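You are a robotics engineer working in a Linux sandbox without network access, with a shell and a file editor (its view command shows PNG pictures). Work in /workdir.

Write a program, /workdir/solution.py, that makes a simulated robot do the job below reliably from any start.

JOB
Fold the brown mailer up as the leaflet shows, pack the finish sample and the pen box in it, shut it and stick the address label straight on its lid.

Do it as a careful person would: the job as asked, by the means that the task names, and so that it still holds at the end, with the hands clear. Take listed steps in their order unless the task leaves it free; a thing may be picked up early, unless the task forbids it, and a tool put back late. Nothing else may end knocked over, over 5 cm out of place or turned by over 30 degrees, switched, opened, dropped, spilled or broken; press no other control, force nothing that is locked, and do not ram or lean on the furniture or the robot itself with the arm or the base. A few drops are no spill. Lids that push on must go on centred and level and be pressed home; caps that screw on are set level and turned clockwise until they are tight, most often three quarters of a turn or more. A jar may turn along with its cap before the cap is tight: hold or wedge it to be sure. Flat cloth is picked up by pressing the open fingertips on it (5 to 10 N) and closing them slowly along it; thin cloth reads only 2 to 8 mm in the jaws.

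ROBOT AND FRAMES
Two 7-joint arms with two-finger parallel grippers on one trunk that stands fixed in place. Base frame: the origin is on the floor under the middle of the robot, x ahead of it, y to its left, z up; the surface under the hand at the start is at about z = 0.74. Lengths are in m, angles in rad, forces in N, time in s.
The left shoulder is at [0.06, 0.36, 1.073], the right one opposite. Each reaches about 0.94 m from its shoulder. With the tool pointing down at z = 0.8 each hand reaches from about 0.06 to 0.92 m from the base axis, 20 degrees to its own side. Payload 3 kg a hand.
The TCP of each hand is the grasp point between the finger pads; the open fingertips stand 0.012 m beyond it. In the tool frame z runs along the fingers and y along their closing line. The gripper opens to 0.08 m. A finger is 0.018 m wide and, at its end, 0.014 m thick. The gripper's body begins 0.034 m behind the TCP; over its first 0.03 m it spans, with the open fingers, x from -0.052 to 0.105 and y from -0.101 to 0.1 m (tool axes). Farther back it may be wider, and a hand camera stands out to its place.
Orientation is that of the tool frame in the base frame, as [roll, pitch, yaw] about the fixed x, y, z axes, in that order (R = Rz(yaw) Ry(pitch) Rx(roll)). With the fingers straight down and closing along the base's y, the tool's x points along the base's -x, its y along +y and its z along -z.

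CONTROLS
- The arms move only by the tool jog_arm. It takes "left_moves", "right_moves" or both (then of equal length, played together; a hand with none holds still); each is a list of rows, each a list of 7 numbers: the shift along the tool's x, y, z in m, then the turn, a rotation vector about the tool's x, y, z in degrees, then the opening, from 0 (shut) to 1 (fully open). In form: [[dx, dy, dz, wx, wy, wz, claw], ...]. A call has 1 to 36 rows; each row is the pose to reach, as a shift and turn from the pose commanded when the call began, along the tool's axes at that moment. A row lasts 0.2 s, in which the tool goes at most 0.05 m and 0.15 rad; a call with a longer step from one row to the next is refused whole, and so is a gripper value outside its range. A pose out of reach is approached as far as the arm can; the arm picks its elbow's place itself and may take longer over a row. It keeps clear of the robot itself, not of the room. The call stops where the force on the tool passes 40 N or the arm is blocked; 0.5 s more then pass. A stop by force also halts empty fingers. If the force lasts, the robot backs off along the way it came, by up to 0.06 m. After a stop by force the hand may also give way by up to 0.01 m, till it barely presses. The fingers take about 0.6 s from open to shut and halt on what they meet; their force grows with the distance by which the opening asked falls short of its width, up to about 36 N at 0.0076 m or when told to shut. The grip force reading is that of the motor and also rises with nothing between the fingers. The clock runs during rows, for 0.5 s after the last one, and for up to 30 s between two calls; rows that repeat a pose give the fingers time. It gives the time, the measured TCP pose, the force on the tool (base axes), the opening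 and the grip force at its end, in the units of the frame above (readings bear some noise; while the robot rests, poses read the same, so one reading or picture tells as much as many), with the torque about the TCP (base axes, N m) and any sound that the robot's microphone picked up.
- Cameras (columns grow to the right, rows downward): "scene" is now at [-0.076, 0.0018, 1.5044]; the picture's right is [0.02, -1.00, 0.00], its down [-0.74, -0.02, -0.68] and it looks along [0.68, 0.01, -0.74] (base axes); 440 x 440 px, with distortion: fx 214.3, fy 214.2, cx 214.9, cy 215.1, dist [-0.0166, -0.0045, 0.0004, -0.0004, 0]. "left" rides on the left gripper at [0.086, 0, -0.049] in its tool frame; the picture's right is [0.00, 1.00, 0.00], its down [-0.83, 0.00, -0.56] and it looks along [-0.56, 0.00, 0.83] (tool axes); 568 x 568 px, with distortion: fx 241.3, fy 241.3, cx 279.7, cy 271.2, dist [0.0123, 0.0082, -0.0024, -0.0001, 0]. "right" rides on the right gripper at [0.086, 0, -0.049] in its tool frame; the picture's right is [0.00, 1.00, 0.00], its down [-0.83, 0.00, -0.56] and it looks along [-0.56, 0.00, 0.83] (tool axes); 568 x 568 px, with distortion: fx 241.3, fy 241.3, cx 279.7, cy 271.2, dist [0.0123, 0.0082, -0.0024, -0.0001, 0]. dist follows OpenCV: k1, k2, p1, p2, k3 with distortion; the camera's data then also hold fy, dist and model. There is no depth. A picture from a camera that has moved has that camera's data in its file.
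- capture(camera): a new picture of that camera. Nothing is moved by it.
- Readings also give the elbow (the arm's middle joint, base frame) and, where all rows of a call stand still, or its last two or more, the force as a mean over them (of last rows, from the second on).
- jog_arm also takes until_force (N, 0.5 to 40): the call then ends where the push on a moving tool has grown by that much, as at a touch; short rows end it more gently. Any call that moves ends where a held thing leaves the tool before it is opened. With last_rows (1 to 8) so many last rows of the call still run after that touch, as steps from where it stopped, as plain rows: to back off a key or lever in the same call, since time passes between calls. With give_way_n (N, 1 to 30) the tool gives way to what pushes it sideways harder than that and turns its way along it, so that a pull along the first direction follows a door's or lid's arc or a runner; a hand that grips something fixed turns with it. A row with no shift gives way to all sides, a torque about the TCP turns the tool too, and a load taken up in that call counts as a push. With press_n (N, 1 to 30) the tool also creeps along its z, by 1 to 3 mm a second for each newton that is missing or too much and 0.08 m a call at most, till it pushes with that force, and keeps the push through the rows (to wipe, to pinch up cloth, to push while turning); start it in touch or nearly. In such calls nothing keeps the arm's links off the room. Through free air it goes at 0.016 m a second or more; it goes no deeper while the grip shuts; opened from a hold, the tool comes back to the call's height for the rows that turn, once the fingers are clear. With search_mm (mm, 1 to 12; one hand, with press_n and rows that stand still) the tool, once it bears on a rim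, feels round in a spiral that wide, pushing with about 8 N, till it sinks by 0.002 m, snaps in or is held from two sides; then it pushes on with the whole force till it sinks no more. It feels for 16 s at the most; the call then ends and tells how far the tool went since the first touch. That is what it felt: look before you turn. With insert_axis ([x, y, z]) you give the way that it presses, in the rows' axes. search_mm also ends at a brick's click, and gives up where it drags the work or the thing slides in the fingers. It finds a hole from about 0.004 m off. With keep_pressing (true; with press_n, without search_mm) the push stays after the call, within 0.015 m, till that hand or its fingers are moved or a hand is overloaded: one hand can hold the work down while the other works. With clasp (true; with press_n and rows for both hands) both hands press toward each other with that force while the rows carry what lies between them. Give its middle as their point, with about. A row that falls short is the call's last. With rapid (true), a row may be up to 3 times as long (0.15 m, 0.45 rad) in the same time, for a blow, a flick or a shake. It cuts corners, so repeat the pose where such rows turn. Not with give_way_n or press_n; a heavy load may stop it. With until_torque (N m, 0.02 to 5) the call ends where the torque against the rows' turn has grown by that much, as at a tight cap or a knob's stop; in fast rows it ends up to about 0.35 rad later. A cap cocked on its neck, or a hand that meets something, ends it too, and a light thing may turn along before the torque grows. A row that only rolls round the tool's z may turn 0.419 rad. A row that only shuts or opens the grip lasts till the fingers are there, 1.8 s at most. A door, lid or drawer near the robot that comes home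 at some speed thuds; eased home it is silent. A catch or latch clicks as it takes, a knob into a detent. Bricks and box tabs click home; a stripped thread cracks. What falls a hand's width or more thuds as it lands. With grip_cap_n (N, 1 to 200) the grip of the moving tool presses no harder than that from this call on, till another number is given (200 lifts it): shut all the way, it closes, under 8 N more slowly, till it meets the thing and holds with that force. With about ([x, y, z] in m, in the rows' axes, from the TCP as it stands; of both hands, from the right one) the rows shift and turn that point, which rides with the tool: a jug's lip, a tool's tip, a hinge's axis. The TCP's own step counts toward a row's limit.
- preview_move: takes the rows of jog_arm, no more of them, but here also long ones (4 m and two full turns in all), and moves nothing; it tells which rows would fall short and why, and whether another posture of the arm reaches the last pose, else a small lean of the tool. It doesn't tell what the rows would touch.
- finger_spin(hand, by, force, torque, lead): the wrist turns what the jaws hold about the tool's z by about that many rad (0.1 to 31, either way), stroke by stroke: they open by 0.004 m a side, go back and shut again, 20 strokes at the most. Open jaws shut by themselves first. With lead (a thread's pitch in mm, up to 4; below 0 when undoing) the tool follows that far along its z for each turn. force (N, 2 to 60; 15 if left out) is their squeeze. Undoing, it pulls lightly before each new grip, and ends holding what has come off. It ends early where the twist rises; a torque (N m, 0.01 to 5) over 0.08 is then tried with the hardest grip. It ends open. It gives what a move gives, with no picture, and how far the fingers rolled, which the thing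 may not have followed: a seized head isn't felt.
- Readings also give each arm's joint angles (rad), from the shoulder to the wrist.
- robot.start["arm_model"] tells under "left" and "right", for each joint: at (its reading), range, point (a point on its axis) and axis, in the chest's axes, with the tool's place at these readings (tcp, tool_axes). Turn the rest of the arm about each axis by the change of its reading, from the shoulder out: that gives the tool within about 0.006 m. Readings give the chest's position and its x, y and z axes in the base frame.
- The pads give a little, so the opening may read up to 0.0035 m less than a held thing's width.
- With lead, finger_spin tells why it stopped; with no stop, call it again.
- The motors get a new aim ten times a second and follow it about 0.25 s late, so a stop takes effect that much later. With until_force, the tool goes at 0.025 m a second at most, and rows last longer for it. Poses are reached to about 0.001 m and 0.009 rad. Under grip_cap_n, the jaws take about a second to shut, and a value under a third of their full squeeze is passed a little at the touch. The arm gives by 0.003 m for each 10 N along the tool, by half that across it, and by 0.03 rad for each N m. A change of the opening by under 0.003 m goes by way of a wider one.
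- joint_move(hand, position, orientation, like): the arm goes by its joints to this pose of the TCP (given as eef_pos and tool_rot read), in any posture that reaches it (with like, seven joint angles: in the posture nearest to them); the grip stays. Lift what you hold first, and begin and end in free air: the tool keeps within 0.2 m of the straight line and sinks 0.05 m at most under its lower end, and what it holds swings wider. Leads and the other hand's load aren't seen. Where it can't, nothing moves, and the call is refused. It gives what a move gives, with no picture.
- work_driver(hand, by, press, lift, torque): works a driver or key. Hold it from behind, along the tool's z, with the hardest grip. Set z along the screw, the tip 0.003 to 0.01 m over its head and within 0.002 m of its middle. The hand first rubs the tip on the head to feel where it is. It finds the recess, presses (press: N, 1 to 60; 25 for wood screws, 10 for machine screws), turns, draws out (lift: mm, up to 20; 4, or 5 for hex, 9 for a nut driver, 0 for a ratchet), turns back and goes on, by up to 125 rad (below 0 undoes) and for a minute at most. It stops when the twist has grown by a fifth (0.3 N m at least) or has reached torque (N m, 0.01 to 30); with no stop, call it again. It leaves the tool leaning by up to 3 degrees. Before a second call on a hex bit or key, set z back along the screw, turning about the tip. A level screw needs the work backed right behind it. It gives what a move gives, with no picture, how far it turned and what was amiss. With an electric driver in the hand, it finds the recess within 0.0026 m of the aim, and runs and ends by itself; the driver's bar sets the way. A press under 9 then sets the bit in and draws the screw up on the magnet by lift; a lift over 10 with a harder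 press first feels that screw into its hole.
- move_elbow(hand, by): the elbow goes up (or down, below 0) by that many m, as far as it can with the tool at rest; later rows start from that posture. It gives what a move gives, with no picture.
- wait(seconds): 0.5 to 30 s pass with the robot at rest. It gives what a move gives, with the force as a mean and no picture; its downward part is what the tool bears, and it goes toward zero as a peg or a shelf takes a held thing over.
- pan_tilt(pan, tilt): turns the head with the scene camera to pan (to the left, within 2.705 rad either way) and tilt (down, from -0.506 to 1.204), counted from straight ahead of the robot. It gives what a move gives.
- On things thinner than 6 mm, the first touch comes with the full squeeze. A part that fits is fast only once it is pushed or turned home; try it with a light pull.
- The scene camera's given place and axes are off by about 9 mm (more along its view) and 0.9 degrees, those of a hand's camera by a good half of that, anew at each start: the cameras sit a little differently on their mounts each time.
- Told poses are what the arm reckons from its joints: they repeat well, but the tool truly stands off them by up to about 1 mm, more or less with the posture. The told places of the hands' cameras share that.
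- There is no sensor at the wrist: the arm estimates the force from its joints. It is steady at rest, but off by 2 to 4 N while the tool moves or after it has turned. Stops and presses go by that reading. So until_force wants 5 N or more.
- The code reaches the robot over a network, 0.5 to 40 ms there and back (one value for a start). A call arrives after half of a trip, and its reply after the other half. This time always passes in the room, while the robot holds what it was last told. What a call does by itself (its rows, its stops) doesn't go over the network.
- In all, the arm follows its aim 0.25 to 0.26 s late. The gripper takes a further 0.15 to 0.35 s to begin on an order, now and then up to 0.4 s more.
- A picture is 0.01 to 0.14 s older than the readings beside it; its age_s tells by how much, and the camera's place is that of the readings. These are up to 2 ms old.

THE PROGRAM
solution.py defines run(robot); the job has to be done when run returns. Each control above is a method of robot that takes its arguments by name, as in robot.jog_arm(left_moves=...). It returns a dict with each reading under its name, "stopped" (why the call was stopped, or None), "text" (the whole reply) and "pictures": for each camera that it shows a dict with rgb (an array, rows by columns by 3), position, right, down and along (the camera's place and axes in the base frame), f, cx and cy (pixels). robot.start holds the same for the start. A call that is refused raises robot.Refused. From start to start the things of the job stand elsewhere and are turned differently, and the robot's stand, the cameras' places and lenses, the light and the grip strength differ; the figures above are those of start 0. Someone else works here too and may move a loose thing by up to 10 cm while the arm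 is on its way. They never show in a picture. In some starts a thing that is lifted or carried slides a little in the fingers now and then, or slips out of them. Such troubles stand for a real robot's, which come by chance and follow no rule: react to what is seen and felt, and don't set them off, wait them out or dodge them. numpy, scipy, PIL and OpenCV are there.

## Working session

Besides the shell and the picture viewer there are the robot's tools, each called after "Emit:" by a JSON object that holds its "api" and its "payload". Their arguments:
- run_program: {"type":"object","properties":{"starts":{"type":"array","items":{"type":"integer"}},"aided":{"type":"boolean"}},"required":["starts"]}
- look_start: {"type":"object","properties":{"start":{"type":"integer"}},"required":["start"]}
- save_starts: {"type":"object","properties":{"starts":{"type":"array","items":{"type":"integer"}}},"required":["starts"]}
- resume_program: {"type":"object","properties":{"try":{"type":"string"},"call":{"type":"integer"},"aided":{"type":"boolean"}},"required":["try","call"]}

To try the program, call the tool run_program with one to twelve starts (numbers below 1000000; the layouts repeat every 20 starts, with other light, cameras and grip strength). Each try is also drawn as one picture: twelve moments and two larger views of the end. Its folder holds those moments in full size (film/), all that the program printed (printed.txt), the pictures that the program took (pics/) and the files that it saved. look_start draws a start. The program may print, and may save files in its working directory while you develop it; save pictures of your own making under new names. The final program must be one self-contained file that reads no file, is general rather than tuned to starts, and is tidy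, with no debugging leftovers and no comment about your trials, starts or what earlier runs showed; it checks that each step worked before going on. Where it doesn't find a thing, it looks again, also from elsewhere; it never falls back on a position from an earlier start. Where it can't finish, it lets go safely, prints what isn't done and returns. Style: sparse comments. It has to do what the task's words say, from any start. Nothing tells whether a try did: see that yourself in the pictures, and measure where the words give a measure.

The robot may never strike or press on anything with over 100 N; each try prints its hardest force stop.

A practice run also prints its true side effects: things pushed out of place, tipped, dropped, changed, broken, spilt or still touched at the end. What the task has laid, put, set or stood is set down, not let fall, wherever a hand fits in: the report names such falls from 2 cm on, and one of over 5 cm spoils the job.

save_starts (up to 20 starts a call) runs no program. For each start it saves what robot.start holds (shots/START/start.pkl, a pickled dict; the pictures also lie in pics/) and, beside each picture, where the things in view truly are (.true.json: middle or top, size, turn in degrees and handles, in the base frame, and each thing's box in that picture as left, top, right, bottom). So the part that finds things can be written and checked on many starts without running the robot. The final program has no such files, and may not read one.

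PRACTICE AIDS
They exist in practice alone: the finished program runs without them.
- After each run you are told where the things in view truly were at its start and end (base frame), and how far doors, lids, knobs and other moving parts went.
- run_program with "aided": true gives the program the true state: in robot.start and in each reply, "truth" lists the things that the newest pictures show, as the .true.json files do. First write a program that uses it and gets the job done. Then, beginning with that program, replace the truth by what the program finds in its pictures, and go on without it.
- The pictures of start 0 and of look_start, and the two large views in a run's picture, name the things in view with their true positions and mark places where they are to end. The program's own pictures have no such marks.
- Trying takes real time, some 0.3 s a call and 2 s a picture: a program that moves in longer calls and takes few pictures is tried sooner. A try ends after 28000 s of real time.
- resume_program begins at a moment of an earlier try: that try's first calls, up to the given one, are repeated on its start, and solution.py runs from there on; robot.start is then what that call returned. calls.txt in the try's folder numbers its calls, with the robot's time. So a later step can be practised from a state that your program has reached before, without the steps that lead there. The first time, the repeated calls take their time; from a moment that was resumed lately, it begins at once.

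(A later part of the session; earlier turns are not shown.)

```bash
cd /workdir && sed -n 1,520p solution.py
```

```text
"""Folds the mailer, packs the finish sample and the pen box, shuts the lid and sticks the address label on it.

Lengths are in mm and angles in degrees; heights count from the table top. A is the work cell, h a hand, side -1 for
left and 1 for right, P and Q are tool poses, R a rotation, g a finger gap, and other capitals are frames on the table.
"""
import re
from contextlib import suppress

import cv2
import numpy as np
from scipy.optimize import differential_evolution, least_squares
from scipy.spatial.transform import Rotation as Rot

HANDS = ('left', 'right')
HAND = {-1: 'left', 1: 'right'}
SIDE = {-1: ' left', 1: ' right'}
TABLE = 740.0
DEPTH = 410  # free table between its near edge and the leaflet


class Failed(Exception):
    pass


def need(condition, trouble):
    if not condition:
        raise Failed(trouble)


def best_of(results):
    return max(results, key=lambda result: result[0])


def rot(axis, deg):
    return Rot.from_euler(axis, deg, degrees=True)


def cs(deg):
    return np.array([np.cos(np.radians(deg)), np.sin(np.radians(deg))])


def wrap(deg, period=360):
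    return (deg + period / 2) % period - period / 2


def steps(a, b, step):
    return np.linspace(a, b, max(1, int(np.ceil(abs(b - a) / step))) + 1)[1:]


def plumb(camera):
    """Tool pointing down, its camera toward the given bearing."""
    return rot('z', camera) * rot('x', 180)


class Pose:
    def __init__(self, p, R, g=0.0):
        self.p, self.R, self.g = np.array(p, float), R, g

    def shifted(self, d):
        return Pose(self.p + d, self.R, self.g)

    def up(self, h):
        return self.shifted([0, 0, h])

    def back(self, d):
        return self.shifted(self.R.apply([0, 0, -d]))

    def gap(self, g):
        return Pose(self.p, self.R, g)

    def toward(self, other, t):
        turn = Rot.from_rotvec((other.R * self.R.inv()).as_rotvec() * t)
        return Pose(self.p + t * (other.p - self.p), turn * self.R, self.g + t * (other.g - self.g))


class Frame:
    """A place and heading on the table."""

    def __init__(self, x, y, yaw):
        self.o, self.yaw, self.R = np.array([x, y, 0.0]), yaw, rot('z', yaw)

    def point(self, p):
        return self.o + np.asarray(p, float) @ self.R.as_matrix().T

    def local(self, p):
        return (np.asarray(p, float) - self.o) @ self.R.as_matrix()

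    def pose(self, p, R, g=0.0, at=(0, 0, 12)):
        """The pose that puts the tool's point `at` on p."""
        R = self.R * R
        return Pose(self.point(p) - R.apply(np.array(at, float)), R, g)

    def moved(self, x, y, yaw=0.0):
        return Frame(*self.point([x, y, 0])[:2], self.yaw + yaw)

    def near(self, other, distance, turn):
        return np.linalg.norm(self.o - other.o) < distance and abs(wrap(self.yaw - other.yaw)) < turn

    def toward(self, other, t):
        return Frame(*(self.o + t * (other.o - self.o))[:2], self.yaw + t * wrap(other.yaw - self.yaw))


BASE = Frame(0, 0, 0)


class Arms:
    def __init__(self, robot):
        self.robot, self.r, self.clicks = robot, robot.start, 0
        self.cmd = {h: self.measured(h) for h in HANDS}

    def measured(self, h):
        return Pose(np.array(self.r[h + '_eef_pos']) * 1000 - [0, 0, TABLE],
                    Rot.from_euler('xyz', self.r[h + '_tool_rot']), self.r[h + '_finger_gap'] * 1000)

    def layers(self, h):
        """How many thicknesses of card lie between the fingers."""
        return np.digitize(self.measured(h).g, (1, 3.25, 7.6, 20))

    def wait(self, seconds):
        self.r = self.robot.wait(seconds=seconds)
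        self.clicks += 'click' in str(self.r.get('heard'))

    def posture(self, h, swivel):
        """The arm's joint angles for its present pose with the upper arm's joint at `swivel` (rad; 0 is elbow up)."""
        model = {k: np.array(v, float) for k, v in self.robot.start['arm_model'][h].items()}

        def tool(q):
            p, R = model['tcp'], Rot.identity()
            turns = Rot.from_rotvec(model['axis'] * (q - model['at'])[:, None])
            for turn, point in zip(turns[::-1], model['point'][::-1]):
                p, R = point + turn.apply(p - point), turn * R
            return p, R

        def misfit(q):
            p, R = tool(q)
            return np.r_[100 * (p - place), 30 * (R * axes.inv()).as_rotvec(), q[2] - swivel]

        now = np.array(self.r[h + '_joint angles'])
        place, axes = tool(now)
        return least_squares(misfit, now, max_nfev=25).x

    def swivel(self, h, angle):
        """Swings the elbow round in small steps, so that the hand stays where it is."""
        now = self.r[h + '_joint angles'][2]
        for step in steps(now, angle, 0.55) if abs(now - angle) > 0.2 else ():
            self.rejoint(h, self.posture(h, step).tolist())

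    def rejoint(self, h, angles):
        """Takes the hand's present pose with other joint angles, if there is a way to them."""
        P = self.cmd[h]
        try:
            self.r = self.robot.joint_move(hand=h, position=((P.p + [0, 0, TABLE]) / 1000).tolist(),
                                           orientation=P.R.as_euler('xyz').tolist(), like=angles)
        except self.robot.Refused:
            return
        if self.r['stopped']:
            self.cmd[h] = self.measured(h).gap(P.g)
            raise Failed('a move was cut short: ' + self.r['stopped'])

    def move(self, paths, v=240, w=42, jump=False, retries=4, **options):
        """Runs the hands through their poses together; returns why they did not get there, or None."""
        paths = {h: [p] if isinstance(p, Pose) else list(p) for h, p in paths.items()}
        last, rows = {h: self.cmd[h] for h in paths}, []
        for i in range(max(map(len, paths.values()))):
            goal = {h: p[min(i, len(p) - 1)] for h, p in paths.items()}
            seconds = max(max(np.linalg.norm(goal[h].p - last[h].p) / v,
                              np.degrees((goal[h].R * last[h].R.inv()).magnitude()) / w) for h in paths)
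            if jump:
                last = {h: last[h].gap(goal[h].g) for h in paths}
            rows += [{h: last[h].toward(goal[h], t) for h in paths} for t in steps(0, 1, 0.2001 / max(seconds, 0.1))]
            last = goal
        for first in range(0, len(rows), 36):
            chunk, moves = rows[first:first + 36], {}
            for h in paths:
                start, inv = self.cmd[h].p, self.cmd[h].R.inv()
                moves[h + '_moves'] = [np.r_[inv.apply(row[h].p - start) / 1000, (inv * row[h].R).as_rotvec(degrees=True),
                                             np.clip(row[h].g / 80, 0, 1)].tolist() for row in chunk]
            self.r = self.robot.jog_arm(**moves, **options)
            self.clicks += 'click' in str(self.r.get('heard'))
            self.cmd.update(chunk[-1])
            short = [h for h in paths if any(key.startswith(h + ' hand out of reach') for key in self.r)]
            if self.r['stopped'] or short:
                why, meant = self.r['stopped'] or 'out of reach', dict(self.cmd)
                for h in HANDS if self.r['stopped'] else short:
                    self.cmd[h] = self.measured(h).gap(self.cmd[h].g)
                stop = re.search(r'row (\d+) \((left|right) hand', why)
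                if not (stop and retries and ('left the tool' in why or stop[2] not in paths)):
                    return why
                # A thing that shifts in the fingers, or a jolt to the hand that holds still, need not end the move.
                if stop[2] not in paths and self.move({stop[2]: meant[stop[2]]}, v=14, retries=retries):
                    return why
                rest = rows[first + min(int(stop[1]), len(chunk)) - 1:]
                self.cmd.update({h: self.cmd[h].gap(rest[0][h].g) for h in paths})
                return self.move({h: [row[h] for row in rest] for h in paths}, v + 5, w + 0.5, jump, retries - 1, **options)
        return None

    def go(self, paths, v=240, w=42, **options):
        why = self.move(paths, v, w, **options)
        need(not why, 'a move was cut short: %s' % why)

    def grip(self, h, g, **options):
        self.go({h: self.cmd[h].gap(g)}, **options)

    def pinch(self, h):
        """Shuts the fingers and tells whether they hold one panel."""
        self.grip(h, 0)
        return self.layers(h) == 1

    def look(self, camera):
        return self.robot.capture(camera=camera)['pictures'][camera]


# Vision

def rect(x0, x1, y0, y1):
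    return [(x0, y0), (x1, y0), (x1, y1), (x0, y1)]


def whole(half):
    return half + [(-x, y) for x, y in half[::-1]]


def prism(outline, low, high):
    return np.array([[(x, y, z) for x, y in outline] for z in (low, high)], float)


# The blank, x to the right and y toward the lid: each panel's parent, a point of its crease, and its outline.
EAR = [(80, 54), (123, 54), (127, 57), (127, 93), (102, 107.5), (80, 109)]
WING = [(72, 114), (79, 114.5), (92.5, 121.3), (105, 132.4), (115, 145.4), (122, 158), (122, 186.6), (72, 204.5)]
PANELS = {
    'base': (None, None, rect(-83.2, 83.2, -51.5, 51.5)),
    'front': ('base', (0, -51.5), whole([(80, -51.5), (80, -110), (11, -110), (9, -104), (4, -100)])),
    'back': ('base', (0, 51.5), rect(-80, 80, 51.5, 110.7)),
    'lid': ('back', (0, 110.7), rect(-72, 72, 110.7, 210.2)),
    'flap': ('lid', (0, 210.2), whole([(67.5, 210.2), (67.5, 244), (62, 257), (49, 263.4)])),
    **{name + SIDE[side]: (parent.format(SIDE[side]), (side * crease, 0), [(side * x, y) for x, y in outline])
       for side in SIDE for name, parent, crease, outline in (
           ('front ear', 'front', 80, [(x, -y) for x, y in EAR]),
           ('back ear', 'back', 80, EAR),
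           ('wing', 'lid', 72, WING),
           ('outer', 'base', 83.2, rect(83.2, 142.3, -53, 53)),
           ('ridge', 'outer{}', 142.3, rect(142.3, 149.1, -49, 49)),
           ('inner', 'ridge{}', 149.1, [(149.1, -49), (206, -46), (206, 46), (149.1, 49)]))}}


def mailer(folds):
    """The panels as prisms, their creases bent by the given angles."""
    places, prisms = {None: (np.eye(3), np.zeros(3))}, []
    for name, (parent, crease, outline) in PANELS.items():
        R, t = places[parent]
        if folds.get(name):
            pivot, axis = np.array([*crease, 1.5]), np.sign([crease[1], -crease[0], 0])
            bend = Rot.from_rotvec(axis * folds[name], degrees=True).as_matrix()
            R, t = R @ bend, t + R @ (pivot - bend @ pivot)
        places[name] = R, t
        prisms.append(prism(outline, 0, 3) @ R.T + t)
    return prisms


class View:
    """A picture with its camera.

    `mount` corrects the camera: shift, turn, focal length (%) and how far colours bleed (pixels); `grey` its colour cast.
    """

    def __init__(self, picture, mount, grey, hands=()):
        self.picture, self.mount, self.hands = picture, mount, hands
        self.eye = np.array(picture['position']) * 1000 - [0, 0, TABLE]
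        self.axes = Rot.from_matrix([picture[k] for k in ('right', 'down', 'along')]).as_matrix()
        self.K = np.array([[picture['f'], 0, picture['cx']], [0, picture.get('fy', picture['f']), picture['cy']], [0, 0, 1]])
        distortion = np.array(picture.get('dist', np.zeros(5)), float)
        rgb = cv2.undistort(np.asarray(picture['rgb'], np.float32), self.K, distortion)
        self.valid = cv2.erode(np.uint8(rgb.max(2) > 0), np.ones((5, 5), np.uint8), borderValue=0)
        self.rgb = cv2.GaussianBlur(rgb, (0, 0), 0.6)
        red, green, blue = cv2.split(np.float32(np.minimum(self.rgb / grey, 255 / max(grey))))
        # Where a picture is overexposed, little is left of a colour, and that little counts for more.
        washed = np.clip((self.rgb.max(2) - 238) / 12, 0, 1)
        self.card = np.clip(((1 + 3 * washed) * (red - blue) / (red + blue + 12) - 0.08) / 0.2, 0, 1)
        self.plain = 1 - self.card
        self.teal = np.clip(((1 + 2 * washed) * (green - red) / (green + red + 12) - 0.02) / 0.1, 0, 1)
        shade = 3 * np.log(self.rgb[..., 0] + 12)
        self.light = cv2.morphologyEx(shade, cv2.MORPH_CLOSE, np.ones((5, 5), np.uint8))
        self.dark = cv2.morphologyEx(-shade, cv2.MORPH_CLOSE, cv2.getStructuringElement(cv2.MORPH_ELLIPSE, (11, 11)))

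    def project(self, points):
        """Pixels, and the mm that a pixel spans there."""
        turn = Rot.from_rotvec(self.mount[3:6], degrees=True).as_matrix()
        q = ((points - self.eye) @ self.axes.T - self.mount[:3]) @ turn.T
        depth = np.maximum(q[..., 2] * (1 - self.mount[6] / 100), 5)
        return q[..., :2] / depth[..., None] * np.diag(self.K)[:2] + self.K[:2, 2], depth / self.K[0, 0]

    def paint(self, solids, zoom=1):
        mask = np.zeros(np.multiply(self.card.shape, zoom), np.uint8)
        for solid in solids:
            pixels, scale = self.project(solid.reshape(-1, 3))
            if scale.max() > 0.05:
                corners = np.round(((np.clip(pixels, -9999, 9999) + 0.5) * zoom - 0.5) * 8).astype(np.int32)
                cv2.fillConvexPoly(mask, cv2.convexHull(corners), 1, shift=3)
        return mask

    def clear(self):
        return cv2.erode(self.valid * (1 - self.paint(self.hands)), np.ones((7, 7), np.uint8))

    def at(self, image, points):
        """The image's values at these points; nan where they are out of view or behind a hand."""
        pixels = self.project(points)[0]
        values = probe(image, pixels)
        values[probe(self.clear(), pixels) == 0] = np.nan
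        return values

    def edges(self, image, prisms, reach):
        """Pairs points of the prisms' silhouette with where `image` falls off, within `reach` mm of them.

        Returns the points (as weights of the corners), their outward normals and the pixels found (nan for none).
        """
        corners, weights, tangents = np.concatenate([p.reshape(-1, 3) for p in prisms]), [], []
        unit, first = np.eye(len(corners)), 0
        for n in (p.shape[1] for p in prisms):
            for i in range(n):
                for a, b in np.add([(i, (i + 1) % n), (n + i, n + (i + 1) % n), (i, n + i)], first):
                    length = np.linalg.norm(corners[b] - corners[a])
                    for s in np.arange(3, length - 2.9, 4):
                        tangents.append((unit[b] - unit[a]) / length)
                        weights.append(unit[a] + s * tangents[-1])
            first += 2 * n
        weights, tangents = np.array(weights + weights), np.concatenate([tangents, np.negative(tangents)])
        pixels, scale = self.project(weights @ corners)
        normals = (self.project((weights + tangents) @ corners)[0] - pixels)[:, ::-1] * [1, -1]
        stretch = np.linalg.norm(normals, axis=1) + 1e-9
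        normals /= stretch[:, None]
        solid = probe(self.paint(prisms, 3), (pixels[:, None] + normals[:, None] * np.c_[[-2, 0.6, 2, 4]] + 0.5) * 3 - 0.5)
        keep = (solid == [1, 0, 0, 0]).all(1) & (scale > 0.15) & (stretch * scale > 0.35)
        keep &= probe(self.clear(), pixels[:, None])[:, 0] > 0
        weights, pixels, normals, scale = weights[keep], pixels[keep], normals[keep], scale[keep]
        if not keep.any():
            return weights, normals, pixels
        span, offsets = np.clip(reach / scale, 2.5, 40)[:, None], np.arange(-44, 44.1, 0.5)
        profile = probe(image, pixels[:, None] + normals[:, None] * offsets[:, None], cv2.BORDER_REPLICATE)
        fall = np.pad(profile[:, :-8] - profile[:, 8:], ((0, 0), (4, 4)))
        best = (fall * np.clip(1 - (offsets / span / 1.3) ** 2, 0, 1)).argmax(1)
        slope = np.clip(-np.gradient(profile, axis=1), 1e-6, None) ** 2 * (np.abs(offsets - offsets[best, None]) < 3.1)
        shift = (slope * offsets).sum(1) / slope.sum(1)
        shift[(fall[np.arange(len(best)), best] < 0.35) | (np.abs(shift) > span[:, 0])] = np.nan
        return weights, normals, pixels + normals * shift[:, None]


def probe(image, pixels, border=cv2.BORDER_CONSTANT):
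    return cv2.remap(image, np.clip(pixels, -9999, 9999).astype(np.float32), None, cv2.INTER_LINEAR, borderMode=border)


def fit(scene, colour, guess, spread, reaches=(16, 10, 6, 4, 3)):
    """Adjusts x till the prisms in scene(x), a list of (view, prisms), lie on the edges of that colour.

    Returns x and the share of the visible silhouette that was found.
    """
    def misses(x):
        out = []
        for (view, prisms), (weights, normals, found) in zip(scene(x), pairs):
            if len(weights):
                pixels, scale = view.project(weights @ np.concatenate([p.reshape(-1, 3) for p in prisms]))
                out.append((((pixels - found) * normals).sum(1) + view.mount[7]) * scale / np.hypot(0.7, 0.4 * scale))
        return np.concatenate(out + [[np.nan]])

    guess, spread = np.array(guess, float), np.array(spread, float)
    x = guess.copy()
    for reach in reaches:
        pairs = [view.edges(getattr(view, colour), prisms, reach) for view, prisms in scene(x)]
        miss = misses(x)
        seen = np.isfinite(miss)
        J = np.array([(misses(x + 0.05 * e) - miss)[seen] / 0.05 for e in np.eye(len(x))]).T
        step = np.zeros(len(x))
        for width in np.linspace(reach / 2, max(1.0, reach / 5), 6):
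            weighted = 0.1 * J.T / (1 + ((miss[seen] + J @ step) / width) ** 2)
            step = -np.linalg.solve(weighted @ J + np.diag(spread ** -2.0), weighted @ miss[seen] + (x - guess) / spread ** 2)
        x += step
    return x, np.mean(np.abs(misses(x)) < 2.2)


def grid(x0, x1, y0, y1, z, step=3):
    return np.mgrid[x0:x1:step, y0:y1:step, z:z + 1][..., 0].transpose(1, 2, 0).astype(float)


def search(view, places, layers):
    """Where on a grid of places, and how turned, each layer's outlines stand out best in its image; and how much."""
    size = int(max(np.linalg.norm(o, axis=1).max() for _, outlines in layers for o in outlines) / 3) + 6
    plans = [view.at(image, places) for image, _ in layers]
    known, plans, best = np.float32(np.isfinite(plans[0])), np.nan_to_num(plans), (0.0, None)

    def mean(plan, mask):
        total, share = (cv2.filter2D(image, -1, mask / mask.sum(), borderType=cv2.BORDER_CONSTANT)
                        for image in (plan, known))
        return total / np.where(share > 0.4, share, np.nan)

    for yaw in range(-180, 180, 6):
        match = np.inf
        for plan, (_, outlines) in zip(plans, layers):
            inside = np.zeros((2 * size + 1, 2 * size + 1), np.float32)
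            for outline in outlines:
                corners = (np.array(outline) @ [cs(yaw), cs(yaw + 90)] / 3 + size)[:, ::-1]
                cv2.fillPoly(inside, [np.round(corners * 8).astype(np.int32)], 1, shift=3)
            around = cv2.dilate(inside, cv2.getStructuringElement(cv2.MORPH_ELLIPSE, (7, 7))) - inside
            contrast = np.clip(np.nan_to_num(mean(plan, inside) - mean(plan, around)), 1e-3, None)
            match = 1 / (1 / match + 1 / (len(layers) * contrast))
        if match.max() > best[0]:
            best = match.max(), Frame(*places.reshape(-1, 3)[match.argmax(), :2], yaw)
    return best


def sweep(views, prisms, F):
    """The place around F at which these panels cover the most card, and the least else, in the views."""
    gains = [(view.card - 0.5) * view.clear() * view.project(F.o)[1] ** 2 for view in views]

    def loss(x):
        G = F.moved(*x)
        solids = [G.point(p) for p in prisms]
        return -sum(gain[view.paint(solids) > 0].sum() for view, gain in zip(views, gains))

    bounds = [(-130, 130), (-130, 130), (-40, 40)]
    return F.moved(*differential_evolution(loss, bounds, maxiter=20, popsize=6, seed=0, polish=False).x)


BLANK = [outline for _, _, outline in PANELS.values()]
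SAMPLE = rect(-45, 45, -27, 27)
PEN_BODY, PEN_BAND, PEN_WORDS = rect(-38, 55, -13, 13), rect(-54.5, -38.5, -12.5, 12.5), rect(-32, 49, -3.5, 3.5)
LABEL = rect(-31, 31, -41, 41)


def spot(view, name, places):
    return search(view, places, {
        'mailer': [(view.card, BLANK)],
        'finish sample': [(view.teal, [SAMPLE])],
        'pen box': [(view.light, [PEN_BODY]), (view.teal, [PEN_BAND])],
        'address label': [(view.light / 4, [LABEL])]}[name])


def table_edge(views):
    """How far ahead the light table top begins."""
    places = grid(165, 460, -250, 350, 0, 1)[:, ::5]
    plans = np.hstack([view.at(view.light, places) for view in views])
    rise = np.clip(np.nan_to_num(plans[6:] - plans[:-6]), -2, 2).sum(1)
    need(rise.max() > 30, "the table's edge was not found")
    near = np.abs(np.arange(len(rise)) - rise.argmax()) < 6
    return np.average(places[3:-3, 0, 0], weights=rise ** 2 * near)


# Finding things

CAMERAS = (*HANDS, 'scene')
MIDDLE = 45
TABLE_TOP = grid(370, 660, -500, 500, 0, 6)
LOOKS = {'finish sample': ('teal', [SAMPLE], 17),
         'pen box': ('light', [PEN_BODY], 0.1),
         'pen box print': ('dark', [PEN_BAND, PEN_WORDS], 0.1),
         'address label': ('light', [LABEL], 0.1),
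         'label on card': ('plain', [LABEL], 0.1)}
TOPS = {'finish sample': (17,), 'pen box': (17, 34), 'address label': (75,)}


class Cell(Arms):
    """The arms, their cameras and what they know of the table: F is the mailer's base, `folds` its creases."""

    def __init__(self, robot):
        super().__init__(robot)
        self.mount = {camera: np.zeros(8) for camera in CAMERAS}
        self.grey = {camera: np.ones(3) for camera in CAMERAS}
        self.F = self.edge = self.views = None
        self.folds, self.seen, self.places = {}, {}, {}

    def limbs(self, h):
        """Fingers, palm, camera, wrist and forearm, each as the corners of a solid."""
        P = self.measured(h)
        boxes = [(-10, 10, side * P.g / 2, side * (P.g / 2 + 22), -34, 12) for side in SIDE]
        boxes += [(-52, 32, -103, 103, -70, -34), (30, 105, -45, 45, -100, -34), (-65, 65, -80, 80, -280, -70)]
        solids = [P.p + P.R.apply(prism(rect(*box[:4]), *box[4:]).reshape(-1, 3)) for box in boxes]
        elbow = np.array(self.r[h + '_elbow']) * 1000 - [0, 0, TABLE]
        return solids + [np.r_[solids[-1][:4], elbow + 90 * np.r_[np.eye(3), -np.eye(3)]]]

    def see(self, camera):
        hidden = [s for h in HANDS for s in self.limbs(h)[:6 if camera == 'scene' else 3 if camera == h else 5]]
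        return View(self.look(camera), self.mount[camera], self.grey[camera], hidden)

    def balance(self, camera, views, places):
        """Takes the table's colour as that camera's grey and returns the views corrected by it."""
        colours = np.concatenate([view.at(view.rgb, places).reshape(-1, 3) for view in views])
        colours = colours[colours.max(1) < 248] + 1
        if len(colours) > 50:
            self.grey[camera] = np.median(colours / colours.mean(1, keepdims=True), 0)
        return [View(view.picture, view.mount, self.grey[camera], view.hands) for view in views]

    def match(self, views, F, folds, reaches=(14, 9, 6, 4, 3)):
        """Fits the mailer and its bent creases to the views; returns how much of its outline agrees, too."""
        def scene(x):
            prisms = [F.moved(*x[:3]).point(p) for p in mailer(dict(zip(folds, x[3:])))]
            return [(view, prisms) for view in views]

        x, share = fit(scene, 'card', [0, 0, 0, *folds.values()], [15, 15, 6] + [5] * len(folds), reaches)
        return share, F.moved(*x[:3]), dict(zip(folds, x[3:]))

    def locate(self, cameras=HANDS):
        """Finds the mailer near where it was or else, with the head's camera as well, farther off."""
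        views = [self.see(camera) for camera in cameras]
        best = self.match(views, self.F, self.folds)
        if best[0] < 0.75:
            views.append(self.see('scene'))
            F = sweep(views, mailer(self.folds), self.F)
            best = best_of([best, self.match(views, F, self.folds, (24, 14, 9, 6, 4, 3))])
        if not best[1].near(self.F, 15, 6):
            best = best_of([best, self.match(views, best[1], self.folds, (24, 14, 14, 9, 6, 4, 3))])
        need(best[0] > 0.5, 'the mailer is not where or as it should be')
        self.views, (_, self.F, self.seen) = views, best
        return self.F

    def bent(self, folds):
        """Looks whether these creases now stand at the given angles rather than as they did."""
        before, self.folds = self.folds, {**self.folds, **folds}
        F = self.locate()
        self.folds = max(self.folds, before, key=lambda angles: self.match(self.views, F, angles, (9, 5, 3))[0])
        return self.folds is not before

    def outline(self, view, name, place, top, tilt=0):
```

```bash
cd /workdir && sed -n 521,1050p solution.py
```

```text
        """Fits a thing whose top is at that height to a view; returns the share of its outline found, and its place."""
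        def scene(x):
            return [(view, [place.moved(*x).point(solid) for solid in solids])]

        colour, shapes, thickness = LOOKS[name]
        solids = [prism(shape, -thickness, 0) @ rot('y', tilt).as_matrix() + [0, 0, top] for shape in shapes]
        x, share = fit(scene, colour, [0, 0, 0], [10, 10, 10], (12, 8, 5, 3))
        return share, place.moved(*x)


def find_blank(A):
    for camera in ('scene', 'scene', *HANDS):
        view, = A.balance(camera, [A.see(camera)], TABLE_TOP)
        score, F = spot(view, 'mailer', grid(100, 940, -600, 600, 3))
        if score > 0.3:
            return F
        park(A, *HAND)
    raise Failed('the flat mailer was not found')


def survey(A):
    """Finds the flat blank and, from views of it, how the three cameras really sit; then the table's edge."""
    flat = mailer({})
    for _ in range(3):
        F = find_blank(A)
        middle, views = F.point([0, MIDDLE, 0]), {h: [] for h in HANDS}
        for ahead, aside, turn in ((0, 170, 80), (-40, 130, -45)):
            above = np.array([max(middle[0], 480) + ahead, middle[1], 230])
            hover(A, {HAND[side]: Pose(above - [0, side * aside, 0], plumb(180 + side * turn), 80) for side in HAND}, 230)
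            for h in HANDS:
                views[h].append(A.see(h))
        table = TABLE_TOP[np.linalg.norm(TABLE_TOP - middle, axis=2) > 240][None]
        views = {h: A.balance(h, views[h], table) for h in HANDS}

        def scene(x):
            for h, mount in zip(HANDS, x[3:].reshape(2, 8)):
                for view in views[h]:
                    view.mount = mount
            return [(view, [F.moved(*x[:3]).point(p) for p in flat]) for h in HANDS for view in views[h]]

        guess, spread = [0] * 3 + 2 * ([0] * 7 + [-0.5]), [25, 25, 6] + 2 * [4, 4, 8, 0.5, 0.5, 0.5, 0.3, 0.5]
        x, share = fit(scene, 'card', guess, spread, (30, 20, 14, 9, 6, 4, 3))
        if share > 0.8:
            break
    else:
        raise Failed('the views of the flat mailer do not agree')
    A.F = F.moved(*x[:3])
    A.mount.update(zip(HANDS, x[3:].reshape(2, 8)))
    park(A, *HAND)
    overview = A.see('scene')

    def from_head(mount):
        overview.mount = mount
        return [(overview, [A.F.point(p) for p in flat])]

    guess, spread = np.r_[overview.axes @ (A.F.o - F.o), np.zeros(5)], [8, 8, 16, 0.8, 0.8, 0.8, 0.3, 0.3]
    A.mount['scene'] = overview.mount = fit(from_head, 'card', guess, spread, (24, 16, 12, 10))[0]
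    A.edge = table_edge([overview, *views['left'], *views['right']])
    A.places = {name: spot(overview, name, zone(A, name))[1] for name in TOPS}


def zone(A, name):
    """Where to look for a thing."""
    return grid(300, 860, -700, 0, 75) if name == 'address label' else grid(int(A.edge), int(A.edge) + 520, -150, 660, 17)


def facing(I):
    """The same place, its x pointing where the left hand's camera can stand: toward the robot and away from the box."""
    return I.moved(0, 0, 180) if abs(wrap(I.yaw - (185 if I.o[1] > 400 else 160))) > 90 else I


def inspect(A, view, name, place):
    """The thing's exact place and the height of its top, if the view shows it near the given place."""
    x, y = place.o[:2].astype(int)
    if name == 'finish sample':
        pen, top = inspect(A, view, 'pen box', place)
        if pen:
            view.hands = view.hands + [pen.point(prism(rect(-56, 56, -13, 13), top - 17, top))]
    score, near = spot(view, name, grid(x - 190, x + 190, y - 190, y + 190, int(np.mean(TOPS[name]))))
    if score < 0.25:
        return None, None
    fits = [(*A.outline(view, name, near, top), top) for top in TOPS[name]]
    if name == 'pen box' and best_of(fits)[0] < 0.9:
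        # On a table that looks as white as the pen box only its print shows; after a fall it may lean on the sample.
        sample = A.places['finish sample']
        top = 34 if sample and np.linalg.norm(sample.o - near.o) < 39 else 17
        fits.append((*A.outline(view, 'pen box print', near, top), top))
        share, found = best_of(A.outline(view, name, near.moved(along, 0), 29, tilt)
                               for along in (0, -20, 20) for tilt in (-14, 14))
        fits.append((share - 0.08, found, 29))
    share, found, top = best_of(fits)
    return (found, top) if share > 0.7 else (None, None)


def find(A, name):
    """Brings a hand over the thing, looking around for it if need be, and returns its place and height."""
    side = 1 if name == 'address label' else -1
    h, place = HAND[side], A.places[name]
    lookouts = [(520, 300), (520, 520), (520, 80), (640, 300)]
    untwist(A, side)
    for _ in range(9):
        if place:
            x, y, _ = place.o
            P = Pose([max(x, 520), y, 170], plumb(100), 80) if side > 0 else \
                Pose([np.clip(x, 380, A.edge + DEPTH - 60), y, 110], plumb(facing(place).yaw), 80)
            hover(A, {h: P}, P.p[2])
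            near, top = inspect(A, A.see(h), name, place)
            if near and np.linalg.norm(near.o - place.o) < 35:
                A.places[name] = near
                return near, top
            place = near
        elif lookouts:
            x, y = lookouts.pop(0)
            hover(A, {h: Pose([x, -side * y, 280], plumb(180), 80)}, 280)
            score, place = best_of(spot(A.see(camera), name, zone(A, name)) for camera in (h, 'scene'))
            place = place if score > 0.25 else None
    raise Failed('the %s was not found' % name)


# Sliding the flat blank

PRESS_POINTS = np.array([[side * x, y, 0] for side in (-1, 1) for x, y in (
    (30, -90), (65, -90), (105, -80), (125, -32), (170, -28), (170, 0), (170, 28), (125, 32), (105, 78), (60, 110),
    (85, 145), (100, 172), (50, 190), (15, 195), (40, 235), (60, -45), (60, 0), (60, 55), (110, 0), (20, 150))], float)


def sliding(side):
    """Wrist leaning away from the robot, so that the hand never lines up with the forearm."""
    return rot('z', -15 * side) * rot('y', 13) * plumb(180)


def drag(A, F, G):
    """Slides the flat blank toward G under the fingertips of both hands."""
    here, there = F.moved(0, MIDDLE), G.moved(0, MIDDLE)
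    turn = wrap(there.yaw - here.yaw)
    if abs(turn) > 30:
        there = Frame(max(there.o[0] + 30, 390), there.o[1], there.yaw)
    far = np.linalg.norm(there.o - here.o)
    limit = 25 if far > 60 else 50
    there = Frame(*there.o[:2], here.yaw + np.clip(turn, -limit, limit))
    way = [Frame(*here.toward(there, t).o[:2], here.toward(there, t * t).yaw).moved(0, -MIDDLE)
           for t in np.linspace(0, 1, 9)]
    tracks = np.array([H.point(PRESS_POINTS) for H in way])
    usable = (tracks[..., 0].min(0) > A.edge + 25) & (tracks[..., 0].max(0) < A.edge + DEPTH - 65)
    usable &= np.linalg.norm(tracks - feeder(A), axis=2).min(0) > 215
    apart = tracks[:, :, None] - tracks[:, None, :]
    score = np.minimum(apart[..., 1].min(0), 290) - 0.2 * np.abs(apart[..., 0].mean(0)) - 1e3 * ~(usable[:, None] & usable)
    picks = np.unravel_index(score.argmax(), score.shape)
    paths = {HAND[side]: [BASE.pose(p - [0, 0, 1.5], sliding(side), 0, (-8.8, 0, 12)) for p in tracks[:, i]]
             for side, i in zip(HAND, picks)}
    land(A, {h: path[0] for h, path in paths.items()}, 50)
    A.move(paths, v=18)
    A.F = way[np.argmin(sum(np.linalg.norm([P.p - A.cmd[h].p for P in path], axis=1) for h, path in paths.items()))]


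def overlook(A):
    """Both hands look down on the flat blank."""
    x, y, _ = A.F.point([0, MIDDLE, 0])
    hover(A, dict(A.cmd), 50)
    for side in HAND:
        untwist(A, side)
    hover(A, {HAND[side]: Pose([max(x - 40, 380), y - side * 150, 130], sliding(side)) for side in HAND}, 50)
    return A.locate()


def align(A):
    """Slides the blank till it lies square, its front wall over the table's edge."""
    G = Frame(A.edge + 70, 80, -90)
    for _ in range(14):
        F = overlook(A)
        if (np.abs(G.local(F.o)) < [15, 4.5, 1]).all() and abs(wrap(F.yaw - G.yaw)) < 3:
            return
        drag(A, F, G)
    raise Failed('the flat mailer could not be slid into place')


# Front and back wall

def leaning(side, deg):
    """Fingers closing along the mailer's y, camera outward, wrist leaning out to that side."""
    return rot('y', side * deg) * plumb(90 - 90 * side)


def on_pad(F, p, R, g, toward, over=0.0):
    """Puts p on the pad of the finger that lies toward the given direction, `over` mm from its tip."""
    return F.pose(p, R, g, (0, np.sign(R.apply([0, 1, 0]) @ toward) * g / 2, 12 - over))


def unwind(P, Q, t):
    """A pose between two, the camera passing on the robot's side so that the wrist stays in range."""
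    def split(R):
        z = R.apply([0, 0, 1])
        axis = np.cross([0, 0, -1], z)
        tilt = axis / max(np.linalg.norm(axis), 1e-9) * np.arccos(np.clip(-z[2], -1, 1))
        x = (Rot.from_rotvec(-tilt) * R).apply([1, 0, 0])
        return np.r_[tilt, np.degrees(np.arctan2(x[1], x[0])) % 360]
    mean = (1 - t) * split(P.R) + t * split(Q.R)
    return Pose(P.p + t * (Q.p - P.p), Rot.from_rotvec(mean[:3]) * plumb(mean[3]), Q.g)


def hover(A, goals, height):
    """Rises to the given height, crosses over and stays there."""
    def high(P):
        return P.up(max(0.0, height - P.p[2]))
    ends = {h: (high(A.cmd[h]), high(P)) for h, P in goals.items()}
    A.go({h: [P] + [unwind(P, Q, t) for t in (0.33, 0.67, 1)] for h, (P, Q) in ends.items()})


def park(A, *sides):
    hover(A, {HAND[side]: Pose([590, -side * 360, 290], plumb(180), 80) for side in sides}, 230)


def untwist(A, side):
    """Working close to its shoulder can wind an arm up; this unwinds it high above the table."""
    h = HAND[side]
    q = A.r[h + '_joint angles']
    if abs(q[2]) > 0.8 or abs(q[4]) > 1.8:
        park(A, side)
        A.r = A.robot.move_elbow(hand=h, by=0.3)
        A.rejoint(h, [0, 0, 0, 2.15, 0, 1, 0])


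def land(A, goals, height=90):
    hover(A, goals, height)
    A.go({h: P.up(max(0.0, 24 - P.p[2])) for h, P in goals.items()}, v=200)
    if A.move(goals, v=14):
        A.go(goals, v=8)


def touch_down(A, h, depth):
    """Lowers what the hand holds till it meets the table; returns the height of the fingertips."""
    need(A.move({h: A.cmd[h].up(-depth)}, v=8, until_force=6), 'the card in the %s hand does not reach the table' % h)
    return A.measured(h).p[2] - 12


def fork(A, h):
    """Shuts the fingers on a panel whose edge lies on one of them, which turns the panel up."""
    for _ in range(3):
        if A.layers(h) > 1:
            A.grip(h, 20)
            A.grip(h, 0)
    return A.layers(h) == 1


def between(a, b, step):
    a, b = np.array(a, float), np.array(b, float)
    return [a + t * (b - a) for t in steps(0, 1, step / max(np.abs(b - a).max(), 1e-6))]


def under_front(F, y, z, lean):
    return on_pad(F, [30, y, z], rot('x', lean) * plumb(0), 54, [0, -1, 0], 14)


def front_grip(F, side, x, lean, roll=0.0, g=0.0, r=40.0):
    """The hand on the front wall, r from its crease, about which it rolls the wall outward."""
    p = np.array([side * x, -51.5, 1.5]) + rot('x', roll).apply([0, 0, r])
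    return F.pose(p, rot('x', roll) * leaning(side, lean), g)


def catch_front(A, F):
    """Lifts the front wall where it overhangs the table; tells whether the right hand has got hold of it."""
    pin = F.pose([-25, 195, -2], leaning(-1, 18), 56, (8.8, 0, 12))
    goals = {'left': pin.up(1), 'right': under_front(F, -124, 26, 20)}
    hover(A, goals, 90)
    A.swivel('left', 0)
    A.swivel('right', 1.3)
    land(A, goals)
    A.go({'right': [under_front(F, -124, 0, 20), under_front(F, -108, 0, 20), under_front(F, -105, 28, 25),
                    under_front(F, -99, 50, 35)]}, v=40)
    A.go({'right': A.cmd['right'].shifted(F.R.apply([0, -8, -9])).gap(20)}, v=6)
    A.go({'left': [pin.up(20), pin.shifted(F.R.apply([-50, 30, 40])), pin.shifted(F.R.apply([-140, 30, 60]))],
          'right': A.cmd['right'].gap(0)})
    A.wait(0.5)
    if fork(A, 'right'):
        return True
    A.go({'right': [under_front(F, -99, 50, 35), under_front(F, -135, 40, 20)]}, v=40)
    return False


def raise_front(A, F):
    """Creases the front wall and keeps hold of it."""
    A.go({'right': [front_grip(F, 1, 30, 0, roll, r=42) for roll in steps(35, 0, 8)]})
    r = touch_down(A, 'right', 22)
    A.go({'right': [front_grip(F, 1, 30, 0, roll, r=r) for roll in steps(0, -32, 8)]})
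    A.wait(8)
    A.go({'right': [front_grip(F, 1, 30, 0, roll, r=r) for roll in steps(-32, 14, 8)]})
    A.grip('right', 24)
    A.go({'right': front_grip(F, 1, 30, 20, 14, 24), 'left': under_flap(F, 240, 120)})
    need(A.pinch('right'), 'the front wall has slipped away')


def under_flap(F, y, z):
    return on_pad(F, [0, y, z], rot('x', -35) * plumb(180), 38, [0, 1, 0], 14)


def flap_grip(F, r, wall, flap):
    """The hand on the tuck flap, r from its crease; back wall and lid lie in line. Angles are to the table."""
    return F.pose([0, *([51.5, 1.5] + 158.7 * cs(wall) + r * cs(flap))], rot('x', flap - 90) * plumb(180))


def catch_flap(A, F):
    """Seesaws the blank on the table's edge at F, so that a finger gets under the tuck flap, and grips that."""
    for _ in range(3):
        A.go({'right': front_grip(F, 1, 30, 20).up(1), 'left': under_flap(F, 282, 100)}, v=120)
        A.go({'right': front_grip(F, 1, 30, 20, 12).up(-10)}, v=20)
        A.go({'left': under_flap(F, 282, 33)}, v=100)
        A.go({'left': under_flap(F, 252, 33)}, v=40)
        A.go({'right': front_grip(F, 1, 30, 20)})
        A.grip('right', 60)
        if fork(A, 'left'):
            break
        A.grip('left', 38)
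        A.go({'left': under_flap(F, 282, 33)}, v=40)
        need(A.pinch('right'), 'the front wall has slipped away')
    need(A.layers('left') == 1, 'the tuck flap could not be gripped')
    A.go({'left': [flap_grip(F, 36, 0, a) for a in steps(55, 90, 8)]}, v=60)
    r = touch_down(A, 'left', 26)
    A.go({'left': [flap_grip(F, r, 0, a) for a in steps(90, 62, 8)]})
    need(A.pinch('right'), 'the front wall has slipped away')
    return r - 1.5


def raise_back(A, F, G, r):
    """Swings back wall and lid up while carrying the blank to G, then folds them far over."""
    last = (0, 62, 0, 0)
    for stage in ((45, 50, -8, 0.4), (86, 68, 3, 0.9), (42, 56, 2, 1)):
        way = [(F.toward(G, t), wall, flap, roll) for wall, flap, roll, t in between(last, stage, 6)]
        A.go({'left': [flap_grip(H, r, wall, flap) for H, wall, flap, _ in way],
              'right': [front_grip(H, 1, 30, 20, roll).up(1) for H, _, _, roll in way]}, v=140)
        last = stage
    A.go({'right': front_grip(G, 1, 30, 20, 18)})
    A.grip('right', 30)
    land(A, {'right': G.pose([184, 0, -5], leaning(1, 12), 58, (8.8, 0, 12))}, 85)
    A.go({'left': [flap_grip(G, r + 3, *k) for k in between((42, 52), (100, 82), 6)]}, v=140)
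    A.go({'left': [flap_grip(G, r + 3, *k) for k in between((100, 82), (151, 125), 6)]}, v=140)
    A.wait(10)
    need(A.layers('left'), 'the tuck flap has slipped away')
    A.go({'left': [flap_grip(G, r + 3, *k) for k in between((151, 125), (82, 84), 7)]}, v=160)
    A.grip('left', 50)
    A.go({'left': A.cmd['left'].up(55)})


# Side walls

EARS = {-1: 'front ear', 1: 'back ear'}


def from_side(side, pitch):
    """Fingers pointing in from that side and closing along the mailer's y, camera up."""
    return rot('y', side * (90 - pitch)) * plumb(90 + 90 * side)


def ear_pose(F, side, end, u, v, g=72, roll=0):
    """The inner finger's pad, u outside the ear's crease and v inside the front (end -1) or back wall."""
    R = rot('x', -end * roll) * from_side(side, 37)
    return on_pad(F, [side * (80 + u), end * (51.5 - v), 23], R, g, [0, -end, 0])


def fold_ear(A, side, end):
    """Pushes an ear round its corner and pinches it against its wall, so that it stays turned in."""
    def at(*k):
        return ear_pose(A.F, side, end, *k)

    h = HAND[side]
    for _ in range(3):
        A.go({h: [at(70, -38), at(43, -38)]})
        A.go({h: [at(43, -16), at(39, -2), at(28, 9), at(12, 14), at(-13, 16)]}, v=45)
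        A.go({h: at(-13, 1, 0, 3)}, v=30)
        A.wait(0.5)
        if A.layers(h) == 2:
            A.folds[EARS[end] + SIDE[side]] = 93
            return
        leave_ear(A, side, end)
    raise Failed('the%s %s could not be folded' % (SIDE[side], EARS[end]))


def leave_ear(A, side, end):
    A.grip(HAND[side], 40)
    A.go({HAND[side]: [ear_pose(A.F, side, end, u, 14) for u in (14, 70)] + [ear_pose(A.F, side, -1, 70, 50)]}, v=90)


def face_ears(A, side):
    hover(A, {HAND[side]: ear_pose(A.F, side, -1, 75, 50)}, 110)
    A.swivel(HAND[side], 0)


def wall_pose(F, side, x, z, lean=0, g=0):
    """Fingers astride a side wall; x and z give the tip of the inner finger's pad."""
    return on_pad(F, [side * x, -22, z], rot('y', side * lean) * plumb(-90), g, [-side, 0, 0])


def holding(F, side, roll=2):
    return front_grip(F, side, 48, 36, roll, r=45)


def turned(P, F, turn):
    return Pose(P.p, Rot.from_rotvec(F.R.apply(turn), degrees=True) * P.R)


def raise_wall(A, F, side):
    """Lifts the mailer with the other hand, so that a finger gets under the side wall, and bends that up."""
    def under(x, z, lean=50, g=78):
        return on_pad(F, [side * x, -22, z], rot('y', side * lean) * plumb(-90), g, [side, 0, 0])

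    h, other, held = HAND[side], HAND[-side], A.cmd[HAND[-side]]
    hover(A, {h: under(222, 25)}, 110)
    A.go({h: under(222, 25)})
    lifted = turned(held, F, [0, -5 * side, 0]).up(32)
    A.go({other: lifted}, v=50)
    A.go({h: under(184, 25)}, v=80)
    lowering = {other: [lifted.toward(held, 0.5), held], h: [under(*[83, 0] + 102 * cs(a)) for a in (25, 40)]}
    if A.layers(other) != 1 or A.move(lowering, v=60, retries=0) or A.layers(other) != 1:
        A.go({h: [under(230, 40), under(230, 100)], other: lifted.gap(30)}, v=80)
        return False
    A.go({h: [under(*[83, 0] + 104 * cs(a)) for a in steps(40, 92, 10)]}, v=80)
    A.go({h: [under(*[83, 61] + 46 * cs(a), 40, 50) for a in steps(90, 190, 15)]}, v=60)
    A.go({h: [under(55, 100, 45, 50), under(110, 125, 50, 50), wall_pose(F, side, 170, 125, 50)]})
    A.go({h: wall_pose(F, side, 170, 84, 50)})
    return A.bent({'outer' + SIDE[side]: 46, 'ridge' + SIDE[side]: 34, 'inner' + SIDE[side]: 24})


def roll_wall(A, F, side):
    """Rolls a side wall over the ears, while the other hand holds the mailer."""
    h, A.clicks = HAND[side], 0
    way = ((112, 86, 50, 50), (82, 88, 45, 52), (56, 76, 40, 52), (49, 60, 22, 46), (52, 42, 8, 37), (60, 26, 0, 28))
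    A.go({h: [wall_pose(F, side, *k) for k in way]}, v=45)
    A.go({HAND[-side]: turned(A.cmd[HAND[-side]], F, [-2.5, 0, 0]).shifted(F.R.apply([0, 2, 0]))})
    A.go({h: wall_pose(F, side, 79.8, 36)}, v=7, grip_cap_n=14, jump=True)
    A.wait(1)
    if A.measured(h).g > 10.5:
        A.go({h: A.cmd[h].up(1)}, grip_cap_n=200)
        A.wait(1)
    A.move({h: wall_pose(F, side, 79.8, 18)}, v=8, until_force=6, grip_cap_n=14)
    A.go({h: A.cmd[h].up(-1.5)})


def press_wall(A, side):
    """Presses the rolled wall down with the palm, and keeps pressing."""
    h = HAND[side]
    if A.cmd[h].p[2] > 22:
        A.move({h: wall_pose(A.F, side, 79.8, 9)}, v=8)
        A.wait(1)
    depth = np.clip((32 - A.r[h + '_ft_force'][2]) / 2.5, 0, max(0, A.cmd[h].p[2] - 14))
    A.move({h: A.cmd[h].up(-depth)}, v=4)
    A.wait(2)


def leave_wall(A, side):
    """Opens the fingers and presses the wall's top square before the hand rises."""
    h = HAND[side]
    need(A.clicks, 'the%s wall did not click home' % SIDE[side])
    A.go({h: A.measured(h).gap(0)})
    A.grip(h, 36, grip_cap_n=200)
    A.move({h: wall_pose(A.F, side, 79.8, 7).gap(36)}, v=8, until_force=18)
    A.go({h: A.measured(h).gap(36).up(60)}, v=120)
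    A.folds.update({name + SIDE[side]: 90 for name in ('outer', 'ridge', 'inner', 'front ear', 'back ear')})
    A.folds.update(back=87, front=86)


def leave_front(A, side):
    h = HAND[side]
    A.grip(h, 36)
    A.go({h: [A.cmd[h].back(45), A.cmd[h].back(60).shifted(A.F.R.apply([side * 70, -20, 0]))]})


def take_front(A, side):
    """Comes in a little ahead of the front wall, so that the palm passes the lid's wing."""
    h, ahead = HAND[side], A.F.R.apply([0, -11, 0])
    for _ in range(3):
        hover(A, {h: holding(A.F, side).gap(44).back(80).shifted(ahead)}, 115)
        A.swivel(h, -0.2 * side)
        P = holding(A.locate(), side, 89 - A.folds['front']).gap(44)
        A.go({h: P.back(45).shifted(ahead)}, v=120)
        if not A.move({h: [P.shifted(ahead), P]}, v=80) and A.pinch(h):
            A.go({h: holding(A.F, side)})
            A.folds['front'] = 87
            return
        leave_front(A, side)
    raise Failed('the front wall could not be gripped')


def carry(A, G, side):
    """Brings the mailer to G by its front wall, and keeps hold of it."""
    h = HAND[side]
    for _ in range(3):
        if A.layers(h) != 1:
            take_front(A, side)
        F, P, A.F = A.F, A.cmd[h], G
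        Q = Pose(G.point(F.local(P.p)), G.R * F.R.inv() * P.R)
        A.move({h: [P.up(2), Q.up(2), Q]}, v=120)
        if A.layers(h) == 1:
            return
        leave_front(A, side)
    raise Failed('the mailer keeps slipping from the fingers')


def close_side(A, G, side):
    """Bends a side wall up and rolls it in, with the mailer at G."""
    for _ in range(3):
        carry(A, G, -side)
        if raise_wall(A, A.locate(), side) and A.layers(HAND[-side]) == 1:
            roll_wall(A, A.F, side)
            need(A.layers(HAND[side]) == 3, 'the%s wall did not roll in' % SIDE[side])
            return
    raise Failed('the%s wall could not be raised' % SIDE[side])


# Packing

SAMPLE_WIDTH, PEN_WIDTH = 53, 25


def set_free(A, name, other):
    """Finds a thing; where the leaflet or the other thing leaves the hand no room, slides it away under the fingertips."""
    for _ in range(4):
        place, top = find(A, name)
        excess = place.o[0] + np.abs(cs(place.yaw)) @ [32, 101] - (A.edge + DEPTH + 17)
        apart = place.o - (A.places[other] or place).o
        if excess > 0 and place.o[1] < 410:
            shift = [-excess - 20, 0, 0]
        elif 39 < np.linalg.norm(apart) < 90 and top == 17:
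            shift = apart * (105 / np.linalg.norm(apart) - 1)
        else:
            return facing(place), top
        P = BASE.pose(place.o + [0, 0, top - 2.5], rot('y', -12) * plumb(180), 0, (8.8, 0, 12))
        hover(A, {'left': P.shifted([-60, 0, 0])}, 70)
        A.go({'left': [P.up(50), P.up(15)]}, v=120)
        A.move({'left': P}, v=14)
        A.move({'left': P.shifted(shift)}, v=22)
        A.go({'left': A.cmd['left'].up(50)})
```

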